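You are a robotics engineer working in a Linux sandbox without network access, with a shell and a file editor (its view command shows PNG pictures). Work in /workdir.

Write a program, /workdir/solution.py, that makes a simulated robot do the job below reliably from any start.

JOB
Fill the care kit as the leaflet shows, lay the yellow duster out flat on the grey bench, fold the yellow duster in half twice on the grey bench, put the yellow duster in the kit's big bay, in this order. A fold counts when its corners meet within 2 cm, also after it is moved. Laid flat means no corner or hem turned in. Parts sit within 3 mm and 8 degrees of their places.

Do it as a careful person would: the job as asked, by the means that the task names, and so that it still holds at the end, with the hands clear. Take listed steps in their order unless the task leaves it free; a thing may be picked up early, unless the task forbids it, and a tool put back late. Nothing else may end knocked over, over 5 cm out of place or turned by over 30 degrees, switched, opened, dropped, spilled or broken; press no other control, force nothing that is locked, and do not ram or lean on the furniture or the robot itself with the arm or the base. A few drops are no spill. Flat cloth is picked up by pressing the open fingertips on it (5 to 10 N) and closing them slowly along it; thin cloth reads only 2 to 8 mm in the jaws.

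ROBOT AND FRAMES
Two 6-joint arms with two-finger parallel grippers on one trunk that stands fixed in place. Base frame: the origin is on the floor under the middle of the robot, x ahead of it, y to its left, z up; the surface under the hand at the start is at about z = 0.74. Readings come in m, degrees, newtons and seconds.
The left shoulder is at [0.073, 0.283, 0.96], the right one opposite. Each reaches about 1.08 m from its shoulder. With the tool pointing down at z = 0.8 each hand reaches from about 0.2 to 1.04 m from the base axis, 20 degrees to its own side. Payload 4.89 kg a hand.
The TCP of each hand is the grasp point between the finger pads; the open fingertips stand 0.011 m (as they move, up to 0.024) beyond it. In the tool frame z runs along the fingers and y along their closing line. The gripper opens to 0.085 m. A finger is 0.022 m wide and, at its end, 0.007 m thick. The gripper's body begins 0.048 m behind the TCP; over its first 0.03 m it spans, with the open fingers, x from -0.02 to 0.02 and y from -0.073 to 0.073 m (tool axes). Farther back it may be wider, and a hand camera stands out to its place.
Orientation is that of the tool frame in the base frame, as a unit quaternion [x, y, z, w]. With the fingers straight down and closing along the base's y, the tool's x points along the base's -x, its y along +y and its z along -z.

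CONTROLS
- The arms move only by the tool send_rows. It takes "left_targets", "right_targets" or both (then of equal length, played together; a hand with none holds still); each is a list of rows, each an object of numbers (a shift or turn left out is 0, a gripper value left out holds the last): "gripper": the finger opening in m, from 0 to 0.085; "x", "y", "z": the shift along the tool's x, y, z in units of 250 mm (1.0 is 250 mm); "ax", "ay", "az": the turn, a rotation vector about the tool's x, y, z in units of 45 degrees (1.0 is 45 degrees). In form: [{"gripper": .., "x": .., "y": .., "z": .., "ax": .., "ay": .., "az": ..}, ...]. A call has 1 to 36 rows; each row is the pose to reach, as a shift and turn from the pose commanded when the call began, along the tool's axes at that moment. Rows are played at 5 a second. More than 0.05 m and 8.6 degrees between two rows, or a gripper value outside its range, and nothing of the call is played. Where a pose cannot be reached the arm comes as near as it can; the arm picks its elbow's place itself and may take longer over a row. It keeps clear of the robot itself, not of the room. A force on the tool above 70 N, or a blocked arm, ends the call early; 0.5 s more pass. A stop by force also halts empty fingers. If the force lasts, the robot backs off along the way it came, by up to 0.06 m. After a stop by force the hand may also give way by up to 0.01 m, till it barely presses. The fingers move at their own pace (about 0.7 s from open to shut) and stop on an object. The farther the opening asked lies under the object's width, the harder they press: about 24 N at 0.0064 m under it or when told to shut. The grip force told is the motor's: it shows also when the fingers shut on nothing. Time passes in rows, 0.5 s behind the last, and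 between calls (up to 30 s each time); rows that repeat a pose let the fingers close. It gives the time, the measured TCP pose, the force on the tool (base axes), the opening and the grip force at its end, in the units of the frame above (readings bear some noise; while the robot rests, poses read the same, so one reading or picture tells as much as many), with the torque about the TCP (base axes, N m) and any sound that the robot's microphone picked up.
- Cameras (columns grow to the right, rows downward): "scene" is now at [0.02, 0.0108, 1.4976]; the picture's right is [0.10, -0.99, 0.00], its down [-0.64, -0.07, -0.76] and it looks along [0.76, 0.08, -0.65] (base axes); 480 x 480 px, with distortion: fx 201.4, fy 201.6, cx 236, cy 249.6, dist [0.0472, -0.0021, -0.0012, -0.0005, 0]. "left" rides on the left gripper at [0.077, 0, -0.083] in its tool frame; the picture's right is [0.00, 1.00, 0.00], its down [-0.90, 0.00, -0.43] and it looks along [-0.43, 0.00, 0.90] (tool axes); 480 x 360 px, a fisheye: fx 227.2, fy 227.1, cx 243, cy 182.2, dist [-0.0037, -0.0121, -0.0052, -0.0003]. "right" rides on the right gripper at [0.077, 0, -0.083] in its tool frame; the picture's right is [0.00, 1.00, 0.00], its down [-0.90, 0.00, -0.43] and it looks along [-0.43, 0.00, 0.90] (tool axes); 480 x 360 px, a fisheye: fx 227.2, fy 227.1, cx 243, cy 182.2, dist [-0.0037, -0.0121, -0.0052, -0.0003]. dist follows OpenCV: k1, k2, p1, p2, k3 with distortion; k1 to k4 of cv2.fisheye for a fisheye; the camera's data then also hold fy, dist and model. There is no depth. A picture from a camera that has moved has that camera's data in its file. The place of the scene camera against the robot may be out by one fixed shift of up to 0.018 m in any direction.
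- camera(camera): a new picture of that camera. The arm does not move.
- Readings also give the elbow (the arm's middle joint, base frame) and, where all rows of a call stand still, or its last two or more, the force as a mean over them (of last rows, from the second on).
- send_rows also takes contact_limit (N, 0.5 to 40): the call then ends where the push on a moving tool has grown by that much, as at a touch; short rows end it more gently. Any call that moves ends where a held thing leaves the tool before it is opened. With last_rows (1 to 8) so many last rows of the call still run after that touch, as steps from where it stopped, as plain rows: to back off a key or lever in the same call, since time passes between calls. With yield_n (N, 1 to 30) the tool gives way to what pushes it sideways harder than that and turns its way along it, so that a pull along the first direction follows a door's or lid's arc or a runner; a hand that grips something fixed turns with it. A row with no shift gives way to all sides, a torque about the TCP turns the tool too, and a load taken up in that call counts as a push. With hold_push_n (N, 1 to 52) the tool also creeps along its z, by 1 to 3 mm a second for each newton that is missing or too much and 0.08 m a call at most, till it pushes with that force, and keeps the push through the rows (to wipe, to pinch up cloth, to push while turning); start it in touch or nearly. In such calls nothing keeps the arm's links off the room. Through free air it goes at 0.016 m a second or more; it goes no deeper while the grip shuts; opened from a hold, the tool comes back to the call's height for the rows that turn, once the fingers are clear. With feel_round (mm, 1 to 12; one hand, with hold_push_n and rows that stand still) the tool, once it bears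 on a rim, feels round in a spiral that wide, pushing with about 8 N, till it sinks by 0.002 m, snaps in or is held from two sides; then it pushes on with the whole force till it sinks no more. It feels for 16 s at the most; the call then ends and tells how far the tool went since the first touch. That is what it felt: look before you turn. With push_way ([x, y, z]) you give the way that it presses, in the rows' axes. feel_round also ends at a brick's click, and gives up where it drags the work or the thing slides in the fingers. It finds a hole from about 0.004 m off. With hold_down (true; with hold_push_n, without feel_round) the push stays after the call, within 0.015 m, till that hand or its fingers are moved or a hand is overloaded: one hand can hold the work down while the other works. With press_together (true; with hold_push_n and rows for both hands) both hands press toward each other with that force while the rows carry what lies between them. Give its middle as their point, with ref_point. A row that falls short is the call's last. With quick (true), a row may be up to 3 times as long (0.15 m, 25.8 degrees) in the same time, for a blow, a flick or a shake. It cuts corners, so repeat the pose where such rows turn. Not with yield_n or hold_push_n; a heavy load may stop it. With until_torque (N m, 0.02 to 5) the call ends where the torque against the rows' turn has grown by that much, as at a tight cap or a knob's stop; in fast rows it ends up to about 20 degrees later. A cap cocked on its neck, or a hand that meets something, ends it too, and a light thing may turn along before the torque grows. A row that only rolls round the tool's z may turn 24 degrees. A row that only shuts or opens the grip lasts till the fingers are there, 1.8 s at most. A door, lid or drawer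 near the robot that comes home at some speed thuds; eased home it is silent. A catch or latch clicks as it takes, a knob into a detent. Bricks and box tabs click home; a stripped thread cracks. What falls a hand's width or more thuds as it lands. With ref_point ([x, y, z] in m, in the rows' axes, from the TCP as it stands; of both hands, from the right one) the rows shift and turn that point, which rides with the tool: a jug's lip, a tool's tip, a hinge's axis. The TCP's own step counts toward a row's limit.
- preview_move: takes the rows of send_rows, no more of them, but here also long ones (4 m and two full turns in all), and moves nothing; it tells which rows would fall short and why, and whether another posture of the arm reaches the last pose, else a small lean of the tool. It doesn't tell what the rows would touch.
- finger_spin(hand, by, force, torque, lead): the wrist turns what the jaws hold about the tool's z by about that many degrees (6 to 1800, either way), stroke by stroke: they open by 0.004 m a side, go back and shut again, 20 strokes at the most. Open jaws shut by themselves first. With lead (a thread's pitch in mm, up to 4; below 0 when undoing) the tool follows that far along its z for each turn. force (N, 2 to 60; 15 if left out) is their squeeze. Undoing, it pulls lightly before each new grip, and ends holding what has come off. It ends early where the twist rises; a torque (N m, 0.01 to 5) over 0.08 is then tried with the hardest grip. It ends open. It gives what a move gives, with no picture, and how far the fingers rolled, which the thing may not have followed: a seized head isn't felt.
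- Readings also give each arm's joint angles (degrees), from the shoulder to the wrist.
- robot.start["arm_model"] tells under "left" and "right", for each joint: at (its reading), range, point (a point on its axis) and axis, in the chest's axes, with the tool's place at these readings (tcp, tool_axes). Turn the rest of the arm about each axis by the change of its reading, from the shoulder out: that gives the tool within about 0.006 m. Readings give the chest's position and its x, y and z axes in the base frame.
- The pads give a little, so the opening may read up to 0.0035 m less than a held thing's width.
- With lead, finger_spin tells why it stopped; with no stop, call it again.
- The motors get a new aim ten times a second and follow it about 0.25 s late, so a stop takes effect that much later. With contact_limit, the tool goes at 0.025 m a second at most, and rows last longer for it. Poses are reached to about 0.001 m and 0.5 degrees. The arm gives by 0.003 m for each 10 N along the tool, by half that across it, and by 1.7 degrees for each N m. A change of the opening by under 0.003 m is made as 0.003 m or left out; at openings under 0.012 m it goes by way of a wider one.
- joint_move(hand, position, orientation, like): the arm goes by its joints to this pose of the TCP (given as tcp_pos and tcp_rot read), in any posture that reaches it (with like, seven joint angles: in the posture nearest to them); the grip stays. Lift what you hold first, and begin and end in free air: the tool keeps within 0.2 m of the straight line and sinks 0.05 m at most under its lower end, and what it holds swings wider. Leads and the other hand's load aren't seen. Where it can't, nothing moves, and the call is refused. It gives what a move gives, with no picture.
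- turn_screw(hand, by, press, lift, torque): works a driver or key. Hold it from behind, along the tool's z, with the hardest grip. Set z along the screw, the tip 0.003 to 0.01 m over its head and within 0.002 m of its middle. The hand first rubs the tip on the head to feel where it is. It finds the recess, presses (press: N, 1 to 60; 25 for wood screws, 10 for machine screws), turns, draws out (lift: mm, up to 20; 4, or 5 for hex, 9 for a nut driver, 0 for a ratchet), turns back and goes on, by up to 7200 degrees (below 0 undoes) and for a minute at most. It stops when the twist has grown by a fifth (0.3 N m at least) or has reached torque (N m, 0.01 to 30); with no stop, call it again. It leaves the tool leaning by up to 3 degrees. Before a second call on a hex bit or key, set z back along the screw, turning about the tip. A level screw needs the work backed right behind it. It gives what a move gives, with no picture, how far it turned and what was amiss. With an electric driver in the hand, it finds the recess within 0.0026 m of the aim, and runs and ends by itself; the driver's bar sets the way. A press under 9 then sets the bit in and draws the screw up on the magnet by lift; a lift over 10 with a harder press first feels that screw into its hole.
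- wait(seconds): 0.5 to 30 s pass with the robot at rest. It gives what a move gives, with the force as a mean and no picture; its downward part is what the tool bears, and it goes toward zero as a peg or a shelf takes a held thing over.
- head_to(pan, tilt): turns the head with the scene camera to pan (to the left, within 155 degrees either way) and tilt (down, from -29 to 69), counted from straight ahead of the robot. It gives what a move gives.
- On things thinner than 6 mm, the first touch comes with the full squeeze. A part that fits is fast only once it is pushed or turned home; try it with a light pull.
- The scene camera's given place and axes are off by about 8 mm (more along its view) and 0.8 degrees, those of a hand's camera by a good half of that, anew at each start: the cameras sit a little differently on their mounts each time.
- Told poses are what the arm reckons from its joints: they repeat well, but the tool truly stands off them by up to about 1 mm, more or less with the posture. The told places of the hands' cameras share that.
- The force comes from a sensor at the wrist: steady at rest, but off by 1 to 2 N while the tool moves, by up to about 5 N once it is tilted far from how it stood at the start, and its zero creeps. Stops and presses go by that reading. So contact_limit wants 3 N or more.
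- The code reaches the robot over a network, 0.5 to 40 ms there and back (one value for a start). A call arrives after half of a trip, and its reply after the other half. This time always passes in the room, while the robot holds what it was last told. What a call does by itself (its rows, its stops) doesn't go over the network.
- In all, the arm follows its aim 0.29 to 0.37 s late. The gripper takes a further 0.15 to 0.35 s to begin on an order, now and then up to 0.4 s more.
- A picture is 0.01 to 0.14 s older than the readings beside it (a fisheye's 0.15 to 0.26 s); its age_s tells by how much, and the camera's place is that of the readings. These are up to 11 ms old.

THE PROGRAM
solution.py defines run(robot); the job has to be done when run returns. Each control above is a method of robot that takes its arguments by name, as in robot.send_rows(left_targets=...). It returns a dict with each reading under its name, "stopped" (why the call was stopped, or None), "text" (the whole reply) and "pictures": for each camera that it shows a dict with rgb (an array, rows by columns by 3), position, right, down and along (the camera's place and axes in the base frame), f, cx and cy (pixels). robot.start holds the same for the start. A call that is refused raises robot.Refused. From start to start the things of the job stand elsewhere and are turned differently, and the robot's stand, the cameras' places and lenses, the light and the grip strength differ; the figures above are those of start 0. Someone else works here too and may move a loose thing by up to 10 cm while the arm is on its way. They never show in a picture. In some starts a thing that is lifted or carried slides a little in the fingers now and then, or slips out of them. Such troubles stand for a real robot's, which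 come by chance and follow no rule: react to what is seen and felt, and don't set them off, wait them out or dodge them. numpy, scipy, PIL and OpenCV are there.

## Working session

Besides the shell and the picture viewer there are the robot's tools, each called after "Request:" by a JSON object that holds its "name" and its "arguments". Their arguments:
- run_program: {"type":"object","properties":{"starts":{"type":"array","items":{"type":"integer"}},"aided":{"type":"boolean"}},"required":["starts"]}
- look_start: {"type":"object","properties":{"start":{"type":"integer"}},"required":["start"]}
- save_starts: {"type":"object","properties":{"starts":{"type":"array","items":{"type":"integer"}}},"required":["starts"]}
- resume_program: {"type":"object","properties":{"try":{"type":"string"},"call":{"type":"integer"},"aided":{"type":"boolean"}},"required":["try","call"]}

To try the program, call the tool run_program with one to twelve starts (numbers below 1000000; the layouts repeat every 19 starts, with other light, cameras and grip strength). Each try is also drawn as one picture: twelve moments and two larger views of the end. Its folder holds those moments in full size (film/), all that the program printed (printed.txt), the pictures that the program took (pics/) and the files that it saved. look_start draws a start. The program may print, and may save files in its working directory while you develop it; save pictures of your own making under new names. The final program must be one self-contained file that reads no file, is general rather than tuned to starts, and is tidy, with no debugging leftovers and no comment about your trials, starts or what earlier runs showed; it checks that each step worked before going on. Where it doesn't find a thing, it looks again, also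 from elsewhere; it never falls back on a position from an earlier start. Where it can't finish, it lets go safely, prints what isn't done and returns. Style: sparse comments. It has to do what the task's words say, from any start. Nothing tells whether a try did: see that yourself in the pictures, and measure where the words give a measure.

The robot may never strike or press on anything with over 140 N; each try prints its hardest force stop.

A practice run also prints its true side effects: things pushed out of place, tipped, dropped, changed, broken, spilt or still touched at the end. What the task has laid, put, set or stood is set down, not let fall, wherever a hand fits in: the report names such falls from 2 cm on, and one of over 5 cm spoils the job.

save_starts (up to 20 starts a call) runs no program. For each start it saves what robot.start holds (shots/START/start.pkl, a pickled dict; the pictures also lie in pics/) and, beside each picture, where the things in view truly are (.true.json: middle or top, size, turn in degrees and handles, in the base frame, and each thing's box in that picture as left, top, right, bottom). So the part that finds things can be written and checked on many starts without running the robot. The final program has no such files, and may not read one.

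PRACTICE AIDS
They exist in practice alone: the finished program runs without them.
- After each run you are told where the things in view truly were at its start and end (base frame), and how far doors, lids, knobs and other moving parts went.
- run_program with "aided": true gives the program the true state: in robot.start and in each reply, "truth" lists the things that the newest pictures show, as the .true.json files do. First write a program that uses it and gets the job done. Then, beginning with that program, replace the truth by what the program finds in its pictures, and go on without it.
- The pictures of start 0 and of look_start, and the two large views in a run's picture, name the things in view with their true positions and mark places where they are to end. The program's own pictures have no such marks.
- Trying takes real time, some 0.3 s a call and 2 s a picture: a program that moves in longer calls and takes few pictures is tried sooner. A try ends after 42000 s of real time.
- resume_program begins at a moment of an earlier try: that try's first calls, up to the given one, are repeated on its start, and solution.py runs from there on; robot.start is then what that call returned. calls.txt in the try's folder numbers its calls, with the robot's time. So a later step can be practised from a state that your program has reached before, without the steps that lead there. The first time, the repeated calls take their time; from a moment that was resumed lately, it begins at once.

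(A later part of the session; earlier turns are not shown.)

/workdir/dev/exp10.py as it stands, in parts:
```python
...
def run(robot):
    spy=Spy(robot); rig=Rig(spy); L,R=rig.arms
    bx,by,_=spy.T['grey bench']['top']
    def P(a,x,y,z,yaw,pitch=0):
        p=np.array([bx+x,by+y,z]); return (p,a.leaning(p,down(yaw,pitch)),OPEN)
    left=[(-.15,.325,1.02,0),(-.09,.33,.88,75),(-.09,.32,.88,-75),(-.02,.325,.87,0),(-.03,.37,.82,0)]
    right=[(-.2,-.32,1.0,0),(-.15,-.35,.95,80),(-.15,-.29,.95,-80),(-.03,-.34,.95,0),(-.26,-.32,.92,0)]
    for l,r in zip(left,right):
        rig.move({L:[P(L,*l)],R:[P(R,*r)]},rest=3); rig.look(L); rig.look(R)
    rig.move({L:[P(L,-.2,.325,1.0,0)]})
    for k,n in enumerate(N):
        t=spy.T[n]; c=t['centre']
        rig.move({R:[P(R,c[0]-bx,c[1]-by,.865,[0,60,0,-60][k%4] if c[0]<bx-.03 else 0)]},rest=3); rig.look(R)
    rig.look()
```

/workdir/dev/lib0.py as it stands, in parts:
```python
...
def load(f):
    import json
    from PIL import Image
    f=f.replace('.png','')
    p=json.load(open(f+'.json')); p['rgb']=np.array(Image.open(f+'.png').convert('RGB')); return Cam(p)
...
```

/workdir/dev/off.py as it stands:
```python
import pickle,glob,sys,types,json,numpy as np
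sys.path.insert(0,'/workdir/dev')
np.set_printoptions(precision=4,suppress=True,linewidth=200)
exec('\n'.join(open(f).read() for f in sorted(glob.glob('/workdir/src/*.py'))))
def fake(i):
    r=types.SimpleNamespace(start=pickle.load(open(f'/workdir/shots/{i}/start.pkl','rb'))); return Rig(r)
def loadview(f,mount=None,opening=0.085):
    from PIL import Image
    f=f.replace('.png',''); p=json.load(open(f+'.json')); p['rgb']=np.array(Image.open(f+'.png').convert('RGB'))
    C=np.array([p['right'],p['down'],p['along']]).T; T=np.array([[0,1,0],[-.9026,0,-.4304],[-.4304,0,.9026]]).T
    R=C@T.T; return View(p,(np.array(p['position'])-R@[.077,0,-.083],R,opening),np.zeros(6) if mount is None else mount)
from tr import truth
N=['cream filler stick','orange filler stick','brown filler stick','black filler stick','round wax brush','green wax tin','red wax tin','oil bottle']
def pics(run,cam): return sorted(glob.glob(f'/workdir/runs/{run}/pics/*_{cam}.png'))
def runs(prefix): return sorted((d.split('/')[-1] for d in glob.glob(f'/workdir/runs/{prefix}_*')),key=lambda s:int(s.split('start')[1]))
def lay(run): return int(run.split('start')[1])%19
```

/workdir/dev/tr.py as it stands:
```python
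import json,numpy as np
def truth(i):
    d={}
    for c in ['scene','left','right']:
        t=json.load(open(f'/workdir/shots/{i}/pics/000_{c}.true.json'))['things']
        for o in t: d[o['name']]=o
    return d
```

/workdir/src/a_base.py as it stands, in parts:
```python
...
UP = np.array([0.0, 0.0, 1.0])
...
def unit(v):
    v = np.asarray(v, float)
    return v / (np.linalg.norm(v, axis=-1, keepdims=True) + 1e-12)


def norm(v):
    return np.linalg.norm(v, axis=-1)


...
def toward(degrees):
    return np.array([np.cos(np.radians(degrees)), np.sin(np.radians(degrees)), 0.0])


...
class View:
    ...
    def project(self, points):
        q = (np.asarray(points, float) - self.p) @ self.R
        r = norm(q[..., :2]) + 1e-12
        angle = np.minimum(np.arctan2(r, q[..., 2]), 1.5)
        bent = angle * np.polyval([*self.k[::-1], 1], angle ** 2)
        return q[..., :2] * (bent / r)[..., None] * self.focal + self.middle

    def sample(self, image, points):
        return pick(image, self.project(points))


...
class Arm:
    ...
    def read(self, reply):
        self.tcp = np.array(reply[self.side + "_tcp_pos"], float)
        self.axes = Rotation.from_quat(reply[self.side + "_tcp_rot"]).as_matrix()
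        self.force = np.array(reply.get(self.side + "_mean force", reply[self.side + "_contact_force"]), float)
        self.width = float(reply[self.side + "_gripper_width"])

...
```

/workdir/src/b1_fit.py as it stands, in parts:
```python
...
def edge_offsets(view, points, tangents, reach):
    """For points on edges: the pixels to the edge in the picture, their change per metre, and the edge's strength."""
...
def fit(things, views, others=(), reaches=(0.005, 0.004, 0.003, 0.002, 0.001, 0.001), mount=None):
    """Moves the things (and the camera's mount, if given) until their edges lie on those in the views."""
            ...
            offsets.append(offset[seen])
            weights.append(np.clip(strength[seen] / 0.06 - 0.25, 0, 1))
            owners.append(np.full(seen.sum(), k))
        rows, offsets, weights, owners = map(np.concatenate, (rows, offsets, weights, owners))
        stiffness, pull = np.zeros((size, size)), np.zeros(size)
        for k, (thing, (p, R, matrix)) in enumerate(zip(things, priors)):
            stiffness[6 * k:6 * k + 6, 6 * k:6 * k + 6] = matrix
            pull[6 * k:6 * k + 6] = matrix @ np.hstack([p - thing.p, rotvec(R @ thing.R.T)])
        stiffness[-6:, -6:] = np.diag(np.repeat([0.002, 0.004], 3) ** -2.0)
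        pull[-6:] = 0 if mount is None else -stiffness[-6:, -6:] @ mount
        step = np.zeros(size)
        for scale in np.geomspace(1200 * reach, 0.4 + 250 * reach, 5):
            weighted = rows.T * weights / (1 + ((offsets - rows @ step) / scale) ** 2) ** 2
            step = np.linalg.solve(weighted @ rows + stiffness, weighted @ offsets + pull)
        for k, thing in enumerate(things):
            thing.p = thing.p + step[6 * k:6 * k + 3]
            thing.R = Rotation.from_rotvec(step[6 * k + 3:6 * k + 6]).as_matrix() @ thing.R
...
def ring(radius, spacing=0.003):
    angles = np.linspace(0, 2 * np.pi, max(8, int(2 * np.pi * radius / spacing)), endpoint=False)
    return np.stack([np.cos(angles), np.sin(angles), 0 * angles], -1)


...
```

View /workdir/dev/a.png

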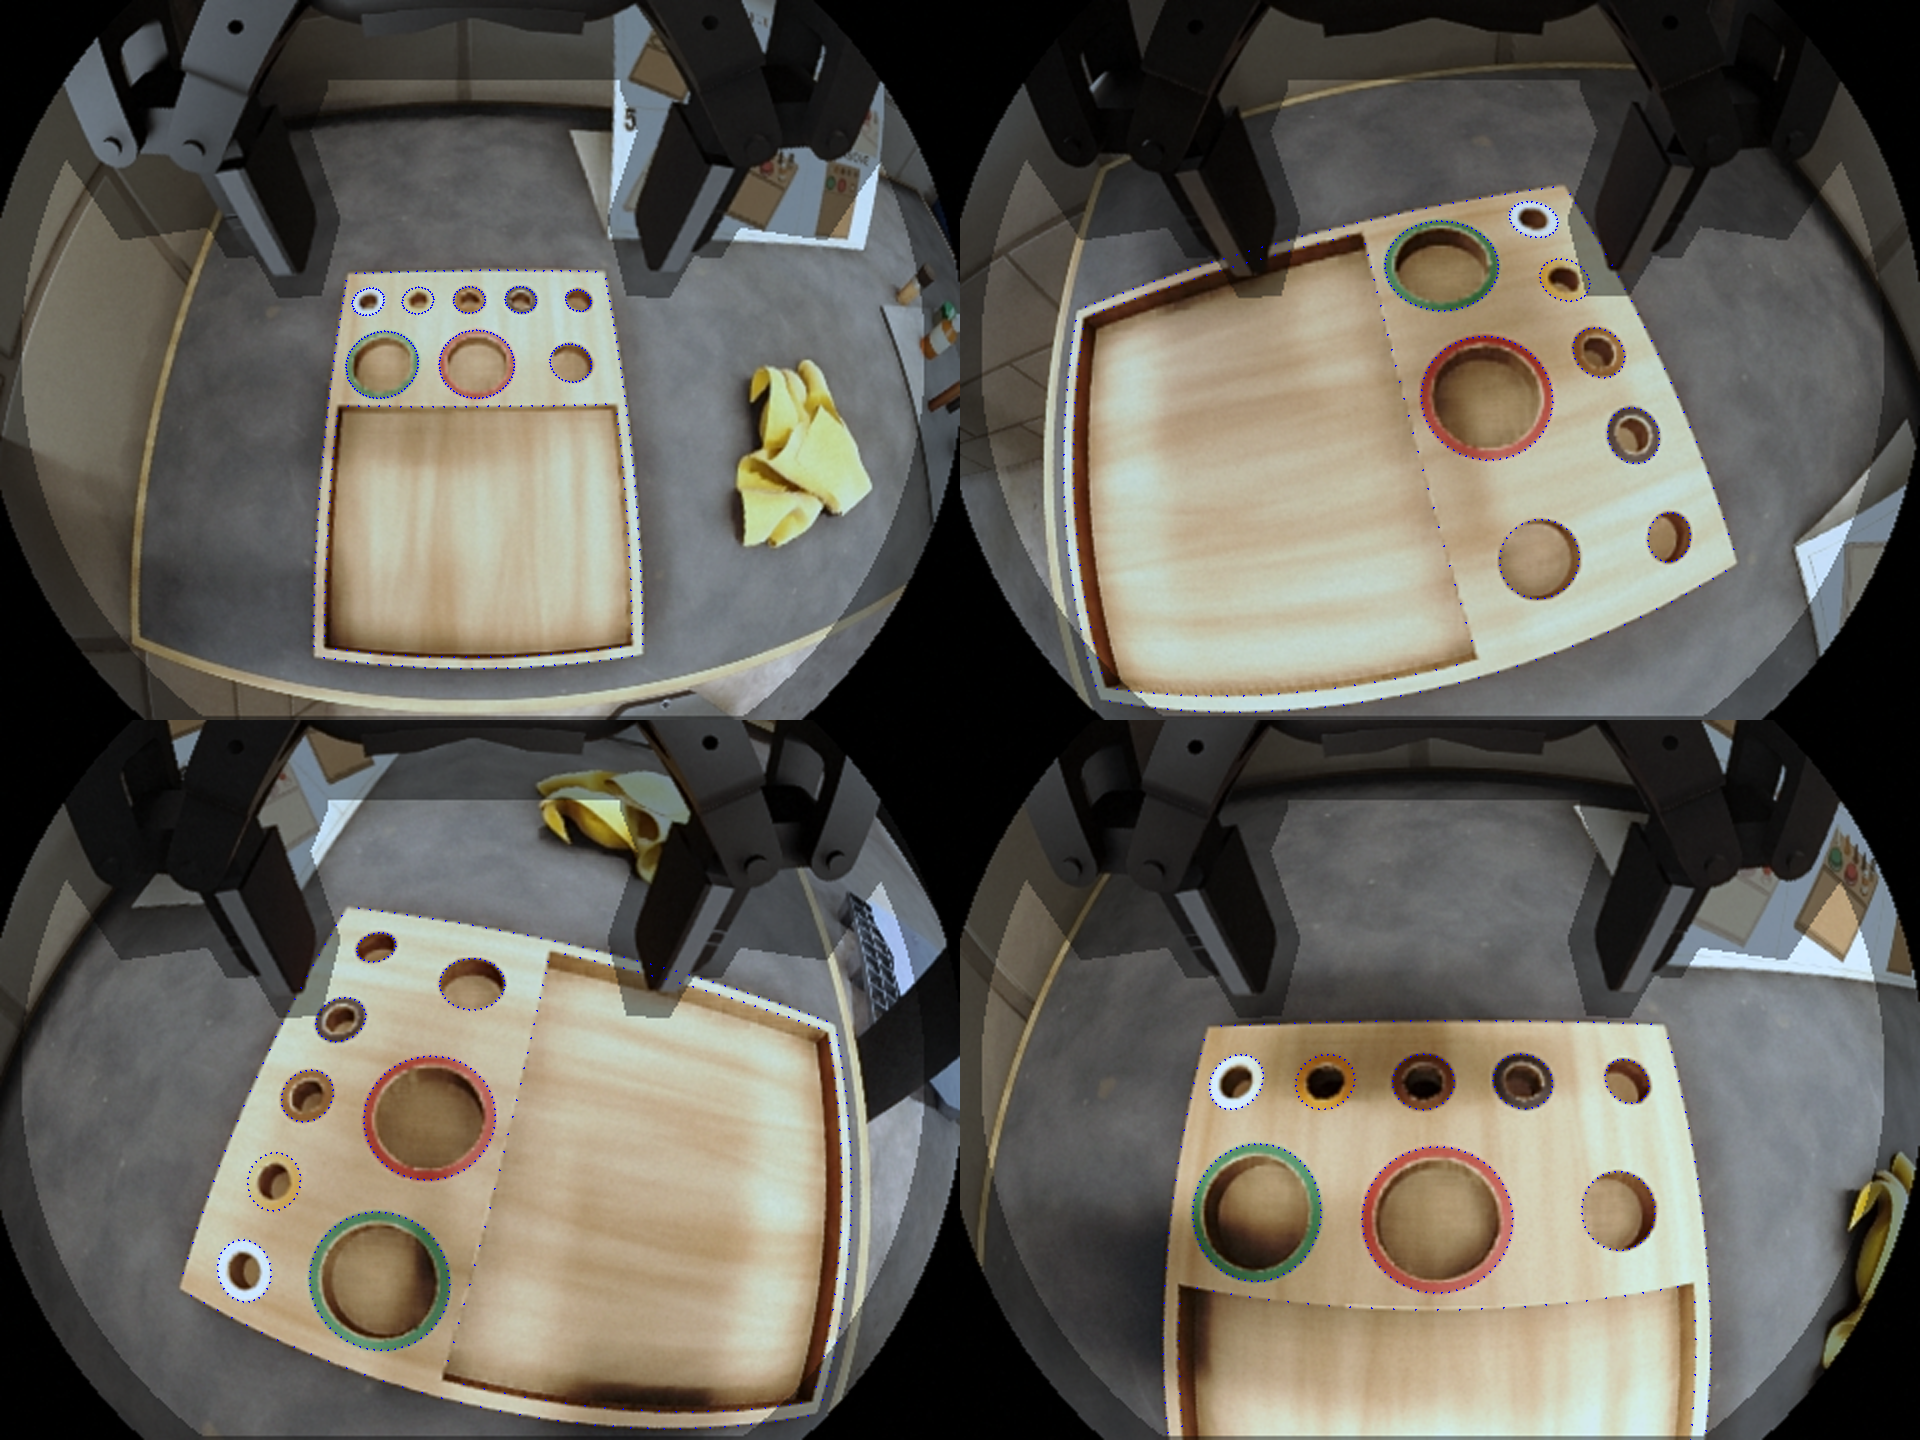

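```bash
cd /workdir && sed -i 's/np.diag(np.repeat(\[0.002, 0.004\], 3) \*\* -2.0)/np.diag(np.array([0.002, 0.002, 0.003, 0.005, 0.005, 0.005]) ** -2)/' src/b1_fit.py && cat > src/b2_parts.py <<'EOF'


# ---------------------------------------------------------------- the parts

def stick(colour):
    return [(0, 7.3, colour), (0.7, 8, colour), (64, 8, colour), (70, 5, colour)]


def tin(colour):
    return [(0, 24, "olive"), (24, 24, colour), (24.1, 25, colour), (35, 25, colour), (36, 24, colour)]


# Rings from foot to top: height and radius in mm, and the colour from there upward.
SHAPES = {
    "cream stick": stick("cream"), "orange stick": stick("orange"),
    "brown stick": stick("brown"), "black stick": stick("black"),
    "brush": [(0, 11.2, "tan"), (33, 11.5, "tan"), (40, 13, "steel"), (54, 13.2, "black"), (72, 14.5, "black"),
              (80, 11.5, "black")],
    "green tin": tin("green"), "red tin": tin("red"),
    "bottle": [(0, 17, "amber"), (15, 17, "cream"), (47, 17, "amber"), (55, 17, "amber"), (67, 9, "amber"),
               (69.5, 9, "white"), (69.6, 10.5, "white"), (84, 10.5, "white")],
}


def frame(axis):
    """Axes whose z is this one."""
    x = unit(np.cross([0, 1, 0] if abs(axis[1]) < 0.8 else [1, 0, 0], axis))
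    return np.column_stack([x, np.cross(axis, x), axis])


class Part:
    """A round part: p is its middle, and its axis points to its top."""

    def __init__(self, name, p, axis=UP):
        self.name, self.p, self.R = name, np.array(p, float), frame(unit(axis))
        z, r, colours = zip(*SHAPES[name])
        self.height, self.radius = z[-1] / 1000, max(r) / 1000
        self.z = np.array([0, *z, z[-1]]) / 1000 - self.height / 2
        self.r = np.array([0, *r, 0]) / 1000
        self.colours = [colours[0], *colours]
        self.lengths = np.hypot(np.diff(self.z), np.diff(self.r))
        self.normals = np.column_stack([np.diff(self.z), -np.diff(self.r)]) / self.lengths[:, None]
        self.slack = np.diag(np.array([0.02, 0.02, 0.003, 0.05, 0.05, 0.05]) ** -2)

    @property
    def axis(self):
        return self.R[:, 2]

    def prior(self):
        return self.p, self.R, self.slack

    def facing(self, eye):
        """Axes turned toward the eye, and the eye's distance from the axis and height along it."""
        height = (eye - self.p) @ self.axis
        out = eye - self.p - height * self.axis
        x = unit(out + 1e-9 * self.R[:, 0])
        return np.column_stack([x, np.cross(self.axis, x), self.axis]), norm(out), height

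    def edges(self, eye):
        """Points and tangents of the outline and the colour borders, as seen from the eye."""
        R, distance, height = self.facing(eye)
        points, tangents = [], []

        def shows(k, cos):
            return self.normals[k, 0] * (distance * cos - self.r[k]) + self.normals[k, 1] * (height - self.z[k])

        for k in range(1, len(self.lengths)):
            circle = ring(self.r[k])
            below, above = shows(k - 1, circle[:, 0]), shows(k, circle[:, 0])
            border = self.colours[k - 1] != self.colours[k]
            circle = circle[(below * above < 0) | (border & (np.maximum(below, above) > 0))]
            points.append(circle * self.r[k] + self.z[k] * UP)
            tangents.append(np.cross(UP, circle))
            if shows(k, 1) * shows(k, -1) < 0:
                cos = shows(k, 0) / (shows(k, 0) - shows(k, 1))
                count = int(self.lengths[k] * np.sqrt(1 - (height / np.hypot(distance, height)) ** 2) / 0.002)
                for side in (-1, 1):
                    way = np.array([cos, side * np.sqrt(1 - cos ** 2), 0])
                    a, b = (way * self.r[j] + self.z[j] * UP for j in (k, k + 1))
                    points.append(a + np.outer((np.arange(count) + 0.5) / max(count, 1), b - a))
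                    tangents.append(np.tile(unit(b - a), (count, 1)))
        return self.p + np.vstack(points) @ R.T, np.vstack(tangents) @ R.T

    def hides(self, points, eye):
        """Which points the part covers."""
        way = unit(eye - points)
        nearest = ((self.p - points) * way).sum(1)
        near = (norm(points + nearest[:, None] * way - self.p) < 0.047) & (nearest > -0.047)
        t = np.maximum(nearest[near, None] + np.linspace(-0.045, 0.045, 19), 0)
        q = (points[near, None] + t[..., None] * way[near, None] - self.p) @ self.R
        inside = norm(q[..., :2]) < np.interp(q[..., 2], self.z[1:-1], self.r[1:-1]) - 0.0007
        near[near] = (inside & (abs(q[..., 2]) < self.height / 2 - 0.0007)).any(1)
        return near

    def skin(self, spacing=0.005):
        """Points over the surface, their normals and their colours."""
        points, normals, colours = [], [], []
        for k, length in enumerate(self.lengths):
            count = round(length / spacing)
            for s in (np.arange(count) + 0.5) / max(count, 1):
                r, z = (v[k] + s * (v[k + 1] - v[k]) for v in (self.r, self.z))
                circle = ring(r, spacing)
                points.append(circle * r + z * UP)
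                normals.append(circle * self.normals[k, 0] + UP * self.normals[k, 1])
                colours += [self.colours[k]] * len(circle)
        return self.p + np.vstack(points) @ self.R.T, np.vstack(normals) @ self.R.T, np.array(colours)
EOF
cat >> dev/off.py <<'EOF'
def truepart(run,k):
    t=truth(lay(run))[N[k]]; ax=UP
    if t['tilt']>80: ax=toward(180 if lay(run)==12 else 0)
    return Part(list(SHAPES)[k],t['centre'],ax)
def overlay(v,things,sc=2,box=None):
    im=cv2.resize(v.rgb,None,fx=sc,fy=sc,interpolation=cv2.INTER_CUBIC)
    for t in things:
        p=t.edges(v.p)[0]
        for o in things: p=p[~o.hides(p,v.p)]
        for u in v.project(p): cv2.circle(im,tuple((((u+.5)*sc-.5)*8).astype(int).tolist()),4,(0,255,255),-1,shift=3)
    if box is not None:
        u=((v.project(box[0])+.5)*sc).astype(int); h=box[1]; im=np.pad(im,((h,h),(h,h),(0,0)))[max(u[1],0):max(u[1],0)+2*h,max(u[0],0):max(u[0],0)+2*h]; im=cv2.resize(im,(2*h,2*h)) if im.size else np.zeros((2*h,2*h,3),np.uint8)
    return im[::-1,::-1]
def tile(ims,cols,out='/workdir/dev/a.png'):
    ims=list(ims)+[np.zeros_like(ims[0])]*(-len(ims)%cols)
    cv2.imwrite(out,np.vstack([np.hstack(ims[i:i+cols]) for i in range(0,len(ims),cols)])[...,::-1])
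EOF
cat > dev/t.py <<'EOF'
from off import *
out={};ims=[]
for run in runs('023'):
    V=[loadview(f) for f in pics(run,'right')[1:]]; m=np.zeros(6); P=[truepart(run,k) for k in range(8)]; P0=[p.p for p in P]
    for k,p in enumerate(P):
        tl=truth(lay(run))[N[k]]['tilt']
        p.slack=np.diag(np.array([.001,.001,.0003,*[.002 if tl==0 else .3]*3])**-2)
    fit(P,V,reaches=(.006,.005,.004,.003,.002,.001,.001),mount=m)
    print(run,(m*1000).round(1),' '.join('(%.1f %.1f %.1f t%.0f %.2f)'%(*((p.p-q)*1000),np.degrees(np.arccos(p.axis[2])),p.sharp) for p,q in zip(P,P0)))
    out[run]=(m,[(p.p,p.axis) for p in P])
    if run in('023_start20','023_start32'):
        for k in (0,3,4,5,7):
            ims.append(overlay(V[5+k],P,4,(P[k].p,190))); ims.append(overlay(V[[6,7,9,11,12][(k+1)%5]],P,4,(P[k].p,190)))
pickle.dump(out,open('/workdir/dev/fit023.pkl','wb')); tile(ims,5)
EOF
time python3 dev/t.py
```

```text
023_start19 [ 3.3 -4.8 -1.7 -4.1  2.7 -3.3] (0.2 1.1 0.0 t0 0.94) (-0.0 0.7 0.2 t0 0.94) (0.4 0.9 -0.2 t0 0.95) (-0.1 0.6 -0.2 t0 0.93) (0.4 0.9 0.8 t0 0.87) (0.4 0.3 -0.5 t0 0.92) (-0.5 0.7 -0.2 t13 0.84) (1.2 1.0 0.1 t92 0.86)
023_start20 [-0.2  2.6 -4.1  2.1  7.   4. ] (-0.2 -0.3 -0.1 t0 0.98) (0.3 -0.0 -0.0 t0 0.98) (-0.1 -0.2 -0.1 t0 0.99) (0.4 -0.4 -0.2 t0 0.98) (-0.0 -0.1 0.6 t0 0.92) (-0.2 -0.0 -0.0 t0 0.92) (-0.3 -0.5 -0.4 t0 0.82) (0.7 -0.6 0.1 t92 0.84)
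023_start21 [ 3.7 -0.3 -2.8 -0.  -2.5  6.7] (0.0 -0.6 0.2 t0 0.96) (0.7 -0.2 0.1 t0 0.98) (0.8 0.4 0.0 t0 0.94) (0.5 -0.3 -0.2 t0 0.89) (1.0 -0.7 0.6 t0 0.86) (0.7 0.1 -0.2 t0 0.87) (0.5 -0.2 -0.7 t14 0.85) (1.2 0.4 0.2 t0 0.66)
023_start24 [-0.6  0.8  1.9  1.3 -2.   0.9] (-0.2 -0.3 0.2 t0 0.99) (-0.8 0.2 0.2 t0 0.97) (-0.7 0.7 -0.0 t0 0.98) (0.1 -0.3 0.0 t0 0.96) (0.8 -0.3 0.4 t0 0.88) (-0.4 0.0 -0.4 t0 0.85) (-0.1 -0.1 -0.0 t0 0.89) (-0.3 0.5 -0.4 t0 0.70)
023_start25 [-5.3  2.4 -3.4  2.4  6.   1.3] (0.1 -0.1 -0.1 t0 0.97) (0.2 0.3 0.1 t0 0.98) (-0.0 -0.1 -0.1 t0 0.92) (-0.0 0.2 -0.0 t0 0.96) (0.1 -0.0 0.8 t0 0.82) (-0.1 0.0 0.0 t16 0.86) (-0.3 0.0 -0.3 t0 0.82) (0.6 -0.3 -0.4 t0 0.68)
023_start26 [ 1.2  3.6  6.4  1.9  2.7 -1.8] (-0.7 -0.4 0.0 t0 0.98) (-0.3 0.3 0.1 t0 0.99) (-0.2 -0.2 -0.1 t0 0.99) (-0.5 -0.6 0.0 t0 0.98) (1.2 0.3 0.6 t0 0.92) (0.0 0.2 -0.2 t0 0.87) (0.2 -0.1 -0.2 t0 0.86) (-0.4 0.1 -0.1 t0 0.71)
023_start29 [ 0.8  2.6  3.6 -6.5  4.1 -8.2] (0.8 1.1 0.2 t0 0.94) (-0.2 1.5 0.3 t0 0.98) (0.6 1.7 0.0 t0 0.94) (0.2 1.0 -0.0 t0 0.97) (1.2 1.1 -0.0 t90 0.87) (0.5 1.2 -0.1 t0 0.90) (0.2 0.6 -0.2 t14 0.87) (0.3 1.3 -0.2 t0 0.66)
023_start31 [-2.6 -0.1  2.8 -2.5 -4.3 -3.2] (0.4 0.4 -0.1 t0 0.98) (0.7 0.7 0.1 t0 0.99) (0.4 0.1 -0.2 t0 0.98) (-0.0 0.4 -0.2 t0 0.99) (1.1 0.8 0.5 t0 0.91) (0.6 0.3 -0.0 t0 0.93) (-0.0 1.0 -0.2 t0 0.82) (-0.8 1.1 0.2 t91 0.73)
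023_start32 [ 0.1  0.6 -5.   1.2 -1.2  1. ] (0.2 0.8 -0.1 t0 0.97) (-0.7 0.1 -0.0 t0 0.98) (0.0 1.0 -0.0 t0 0.94) (-0.4 0.1 -0.3 t0 0.97) (-0.2 0.4 0.5 t0 0.82) (-0.5 0.5 -0.5 t18 0.88) (0.2 0.3 -0.3 t11 0.86) (0.7 0.5 0.6 t0 0.63)
023_start34 [ 2.9 -4.3  2.5  4.1 -0.4 -0.6] (0.2 0.1 0.1 t0 0.95) (0.2 0.4 0.2 t0 0.92) (0.1 0.5 -0.2 t0 0.90) (0.6 -0.1 -0.0 t0 0.90) (0.8 0.5 0.6 t0 0.84) (0.3 0.1 -0.4 t0 0.89) (-0.1 0.3 -0.2 t0 0.84) (1.5 0.9 -0.0 t93 0.83)
023_start35 [-0.2  3.7 -0.2 11.1  3.6  7.6] (-0.6 -0.6 0.3 t0 0.98) (-0.9 -0.1 0.2 t0 0.98) (-0.8 -0.3 -0.3 t0 0.99) (-0.2 -0.7 -0.0 t0 0.97) (0.5 0.1 0.0 t91 0.84) (-0.4 -0.7 -0.2 t0 0.86) (-1.1 -0.4 -0.1 t0 0.83) (-0.9 -0.5 0.0 t0 0.71)
023_start37 [ 1.5 -3.4 -3.  10.2 -0.2  9.8] (-0.4 -0.7 0.1 t0 0.96) (-0.6 -0.1 0.2 t0 0.99) (-0.3 0.2 -0.1 t0 0.98) (0.4 -0.3 -0.0 t0 0.97) (1.1 -0.5 0.5 t0 0.84) (-0.1 -0.3 0.1 t0 0.92) (-0.6 -0.6 -0.6 t19 0.88) (-0.1 0.2 -0.1 t0 0.68)
real	0m18.966s
user	0m27.949s
sys	0m0.132s
```

View /workdir/dev/a.png

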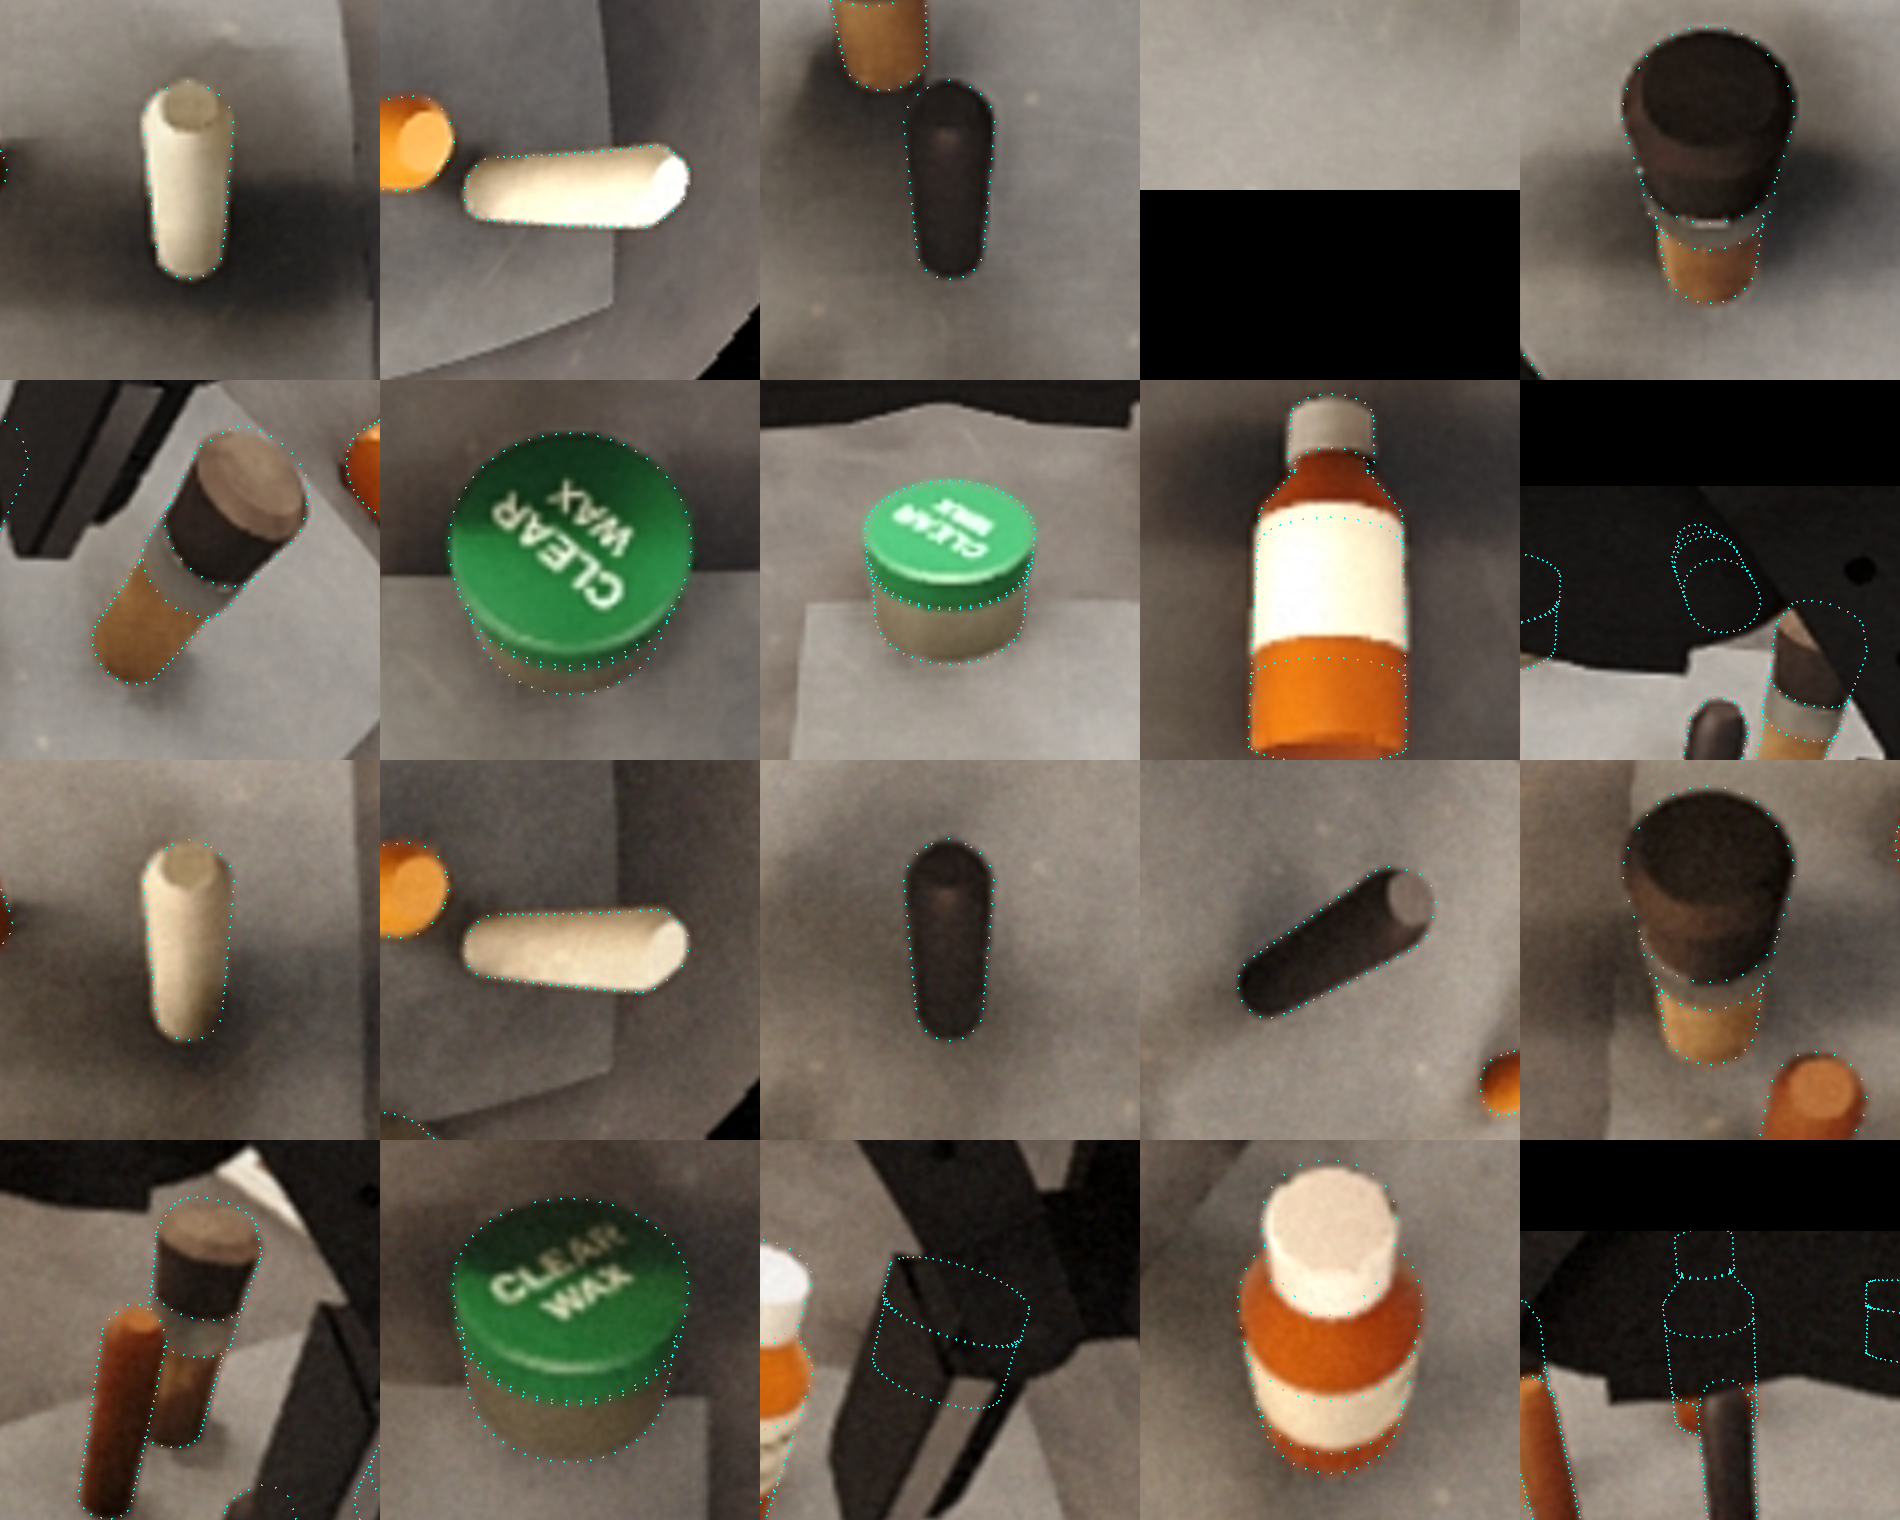

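```bash
cd /workdir && cat > dev/t.py <<'EOF'
from off import *
import copy
F=pickle.load(open('/workdir/dev/fit023.pkl','rb'))
VV={run:[loadview(f,F[run][0]) for f in pics(run,'right')[1:]] for run in F}
S0=copy.deepcopy(SHAPES)
for ks,ly in (([3,2],0),([4],0),([5,6],0),([7],0),([7],1)):
  SHAPES.update(copy.deepcopy(S0))
  for it in range(4):
    A=[];b=[]
    for run in F:
        P=[Part(n,*x) for n,x in zip(SHAPES,F[run][1])]
        for k in ks:
            p=P[k]
            if k==7 and (p.axis[2]<.5)!=ly: continue
            for v in VV[run]:
                if norm(v.p-p.p)>.3: continue
                X,T=p.edges(v.p)
                for o in P: s=~o.hides(X,v.p); X,T=X[s],T[s]
                o,g,s,_=edge_offsets(v,X,T,.002 if it<2 else .001); q=(X-p.p)@p.R; gl=g@p.R; zz=p.z[1:-1]
                W=np.array([np.interp(q[:,2],zz,e) for e in np.eye(len(zz))]).T
                gr=(gl[:,:2]*unit(q[:,:2])).sum(1); kk=s>.05
                A.append(np.c_[W*gl[:,2:],W*gr[:,None]][kk]/1000); b.append(o[kk])
    A=np.vstack(A);b=np.hstack(b); n=A.shape[1]//2
    x=least_squares(lambda z:np.r_[A@z-b,np.tile(z*.3,30)],np.zeros(2*n),loss='cauchy',f_scale=1.5 if it<2 else .5).x
    x[0]=0; x[n-1]*=0
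    for k in ks:
        nm=list(SHAPES)[k]; z=np.maximum.accumulate([s[0]+x[i] for i,s in enumerate(SHAPES[nm])])+np.arange(n)*1e-3
        SHAPES[nm]=[(z[i],s[1]+x[n+i],s[2]) for i,s in enumerate(SHAPES[nm])]
  print(nm,ly,[(round(float(a),1),round(float(r),1),c) for a,r,c in SHAPES[nm]])
EOF
time python3 dev/t.py
```

```text
brown stick 0 [(0.0, 6.6, 'brown'), (0.9, 7.5, 'brown'), (64.1, 7.6, 'brown'), (70.0, 4.8, 'brown')]
brush 0 [(0.0, 11.4, 'tan'), (32.2, 11.5, 'tan'), (40.6, 12.7, 'steel'), (53.1, 12.3, 'black'), (74.6, 14.3, 'black'), (80.0, 13.1, 'black')]
red tin 0 [(0.0, 24.0, 'olive'), (24.0, 24.7, 'red'), (24.1, 24.8, 'red'), (33.9, 25.4, 'red'), (36.0, 24.6, 'red')]
bottle 0 [(0.0, 16.6, 'amber'), (21.1, 17.4, 'cream'), (52.2, 16.7, 'amber'), (55.0, 16.8, 'amber'), (67.5, 10.6, 'amber'), (69.7, 10.7, 'white'), (70.0, 10.7, 'white'), (84.0, 10.5, 'white')]
bottle 1 [(0.0, 16.4, 'amber'), (20.1, 17.1, 'cream'), (51.1, 17.6, 'amber'), (56.2, 16.6, 'amber'), (66.8, 9.0, 'amber'), (68.8, 8.8, 'white'), (70.2, 10.9, 'white'), (84.0, 10.4, 'white')]
real	0m8.128s
user	0m10.029s
sys	0m0.368s
```

```bash
cd /workdir && python3 - <<'EOF'
s=open('src/b2_parts.py').read()
a=s.index('def stick'); b=s.index('def frame')
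s=s[:a]+'''def stick(colour):
    return [(0, 7, colour), (0.9, 7.8, colour), (64, 7.8, colour), (70, 4.9, colour)]


def tin(colour):
    return [(0, 24, "olive"), (24, 24.3, colour), (24.1, 25, colour), (34.5, 25.2, colour), (36, 24.4, colour)]


# Rings from foot to top: height and radius in mm, and the colour from there upward.
SHAPES = {
    "cream stick": stick("cream"), "orange stick": stick("orange"),
    "brown stick": stick("brown"), "black stick": stick("black"),
    "brush": [(0, 11.3, "tan"), (33, 11.5, "tan"), (40.5, 12.8, "steel"), (53, 12.6, "bristle"),
              (74, 14.4, "bristle"), (80, 12.8, "bristle")],
    "green tin": tin("green"), "red tin": tin("red"),
    "bottle": [(0, 16.6, "amber"), (20.5, 17.1, "cream"), (51.5, 17.1, "amber"), (55.5, 16.8, "amber"),
               (67, 9, "amber"), (69.5, 9, "white"), (69.6, 10.6, "white"), (84, 10.5, "white")],
}


'''+s[b:]
open('src/b2_parts.py','w').write(s)
EOF
cat > dev/t.py <<'EOF'
from off import *
import collections
F=pickle.load(open('/workdir/dev/fit023.pkl','rb'))
D=collections.defaultdict(list)
for run in F:
    P=[Part(n,*x) for n,x in zip(SHAPES,F[run][1])]; T=truth(lay(run)); bx,by,_=T['grey bench']['top']
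    for f in pics(run,'right')[1:]:
        v=loadview(f,F[run][0])
        for p in P:
            X,Nn,C=p.skin(.004); k=((unit(v.p-X)*Nn).sum(1)>.35)&(v.sample(v.clear,X)>.99); X,C=X[k],C[k]
            for o in P: s=~o.hides(X,v.p); X,C=X[s],C[s]
            for c in set(C): D[c].append(v.sample(v.colour,X[C==c]))
        X=np.random.rand(300,3)*[.45,.4,0]+[bx-.32,by-.55,.744]; X=X[v.sample(v.clear,X)>.99]
        for o in P: X=X[~o.hides(X,v.p)]
        D['bg'].append(v.sample(v.colour,X))
D={k:np.vstack(x) for k,x in D.items()}; pickle.dump(D,open('/workdir/dev/col.pkl','wb'))
ims=[]
for k,x in D.items():
    l=np.log(x+.12); f=np.c_[l.mean(1),l[:,0]-l[:,1],l[:,1]-l[:,2]]
    print('%8s'%k,len(x),*np.percentile(f,[5,25,50,75,95],axis=0).T.round(2))
    im=np.full((300,600,3),255,np.uint8); s=np.random.choice(len(x),3000)
    for g,c in zip(f[s],x[s]):
        col=tuple((c*90).clip(0,220).tolist())
        cv2.circle(im,(int(130+g[1]*100),int(250-g[2]*120)),1,col,-1); cv2.circle(im,(int(430+g[1]*100),int(120-g[0]*100)),1,col,-1)
    cv2.putText(im,k,(5,20),0,.7,(0,0,0)); cv2.drawMarker(im,(130,250),(0,0,255)); cv2.drawMarker(im,(430,120),(0,0,255)); ims.append(cv2.resize(im,None,fx=.75,fy=.75,interpolation=cv2.INTER_AREA))
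tile(ims,4)
EOF
time python3 dev/t.py
```

```text
   cream 11622 [0.04 0.44 0.62 0.72 0.82] [-0.09 -0.04 -0.    0.04  0.1 ] [-0.06  0.01  0.06  0.12  0.19]
  orange 5780 [-0.79 -0.39 -0.13  0.13  0.52] [0.07 0.3  0.41 0.52 0.69] [0.33 0.72 0.98 1.15 1.25]
   brown 5976 [-1.28 -0.99 -0.66 -0.3   0.2 ] [0.24 0.34 0.44 0.56 0.64] [0.19 0.29 0.37 0.44 0.57]
   black 6562 [-1.42 -1.14 -0.96 -0.74 -0.11] [0.02 0.05 0.07 0.1  0.14] [-0.03  0.01  0.03  0.05  0.09]
     tan 4981 [-0.72 -0.21 -0.02  0.19  0.61] [-0.    0.16  0.22  0.26  0.33] [0.12 0.23 0.32 0.39 0.44]
   steel 1703 [-0.52 -0.23 -0.07  0.08  0.35] [-0.01  0.01  0.03  0.05  0.1 ] [0.02 0.04 0.06 0.09 0.14]
 bristle 6345 [-1.16 -0.81 -0.36 -0.01  0.18] [0.04 0.09 0.13 0.16 0.21] [0.03 0.08 0.11 0.14 0.19]
   green 15816 [-0.73 -0.18  0.11  0.27  0.64] [-0.94 -0.79 -0.63 -0.42 -0.2 ] [0.06 0.22 0.31 0.39 0.5 ]
   olive 9011 [-0.79 -0.5  -0.29 -0.11  0.08] [-0.16  0.01  0.03  0.06  0.26] [0.07 0.12 0.15 0.18 0.24]
     red 14398 [-0.89 -0.29  0.01  0.35  0.71] [-0.01  0.41  0.8   1.08  1.3 ] [-0.05  0.04  0.12  0.19  0.26]
   white 3422 [0.26 0.61 0.71 0.79 0.88] [-0.11 -0.08 -0.04 -0.01  0.07] [-0.12 -0.08 -0.03  0.01  0.09]
   amber 8657 [-0.78 -0.48 -0.19  0.09  0.46] [0.13 0.35 0.49 0.63 0.75] [0.16 0.47 0.75 1.   1.27]
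      bg 30434 [-0.29  0.01  0.12  0.22  0.4 ] [-0.05 -0.03 -0.01  0.01  0.03] [-0.04 -0.02 -0.01  0.    0.03]
real	0m4.554s
user	0m4.621s
sys	0m0.104s
```

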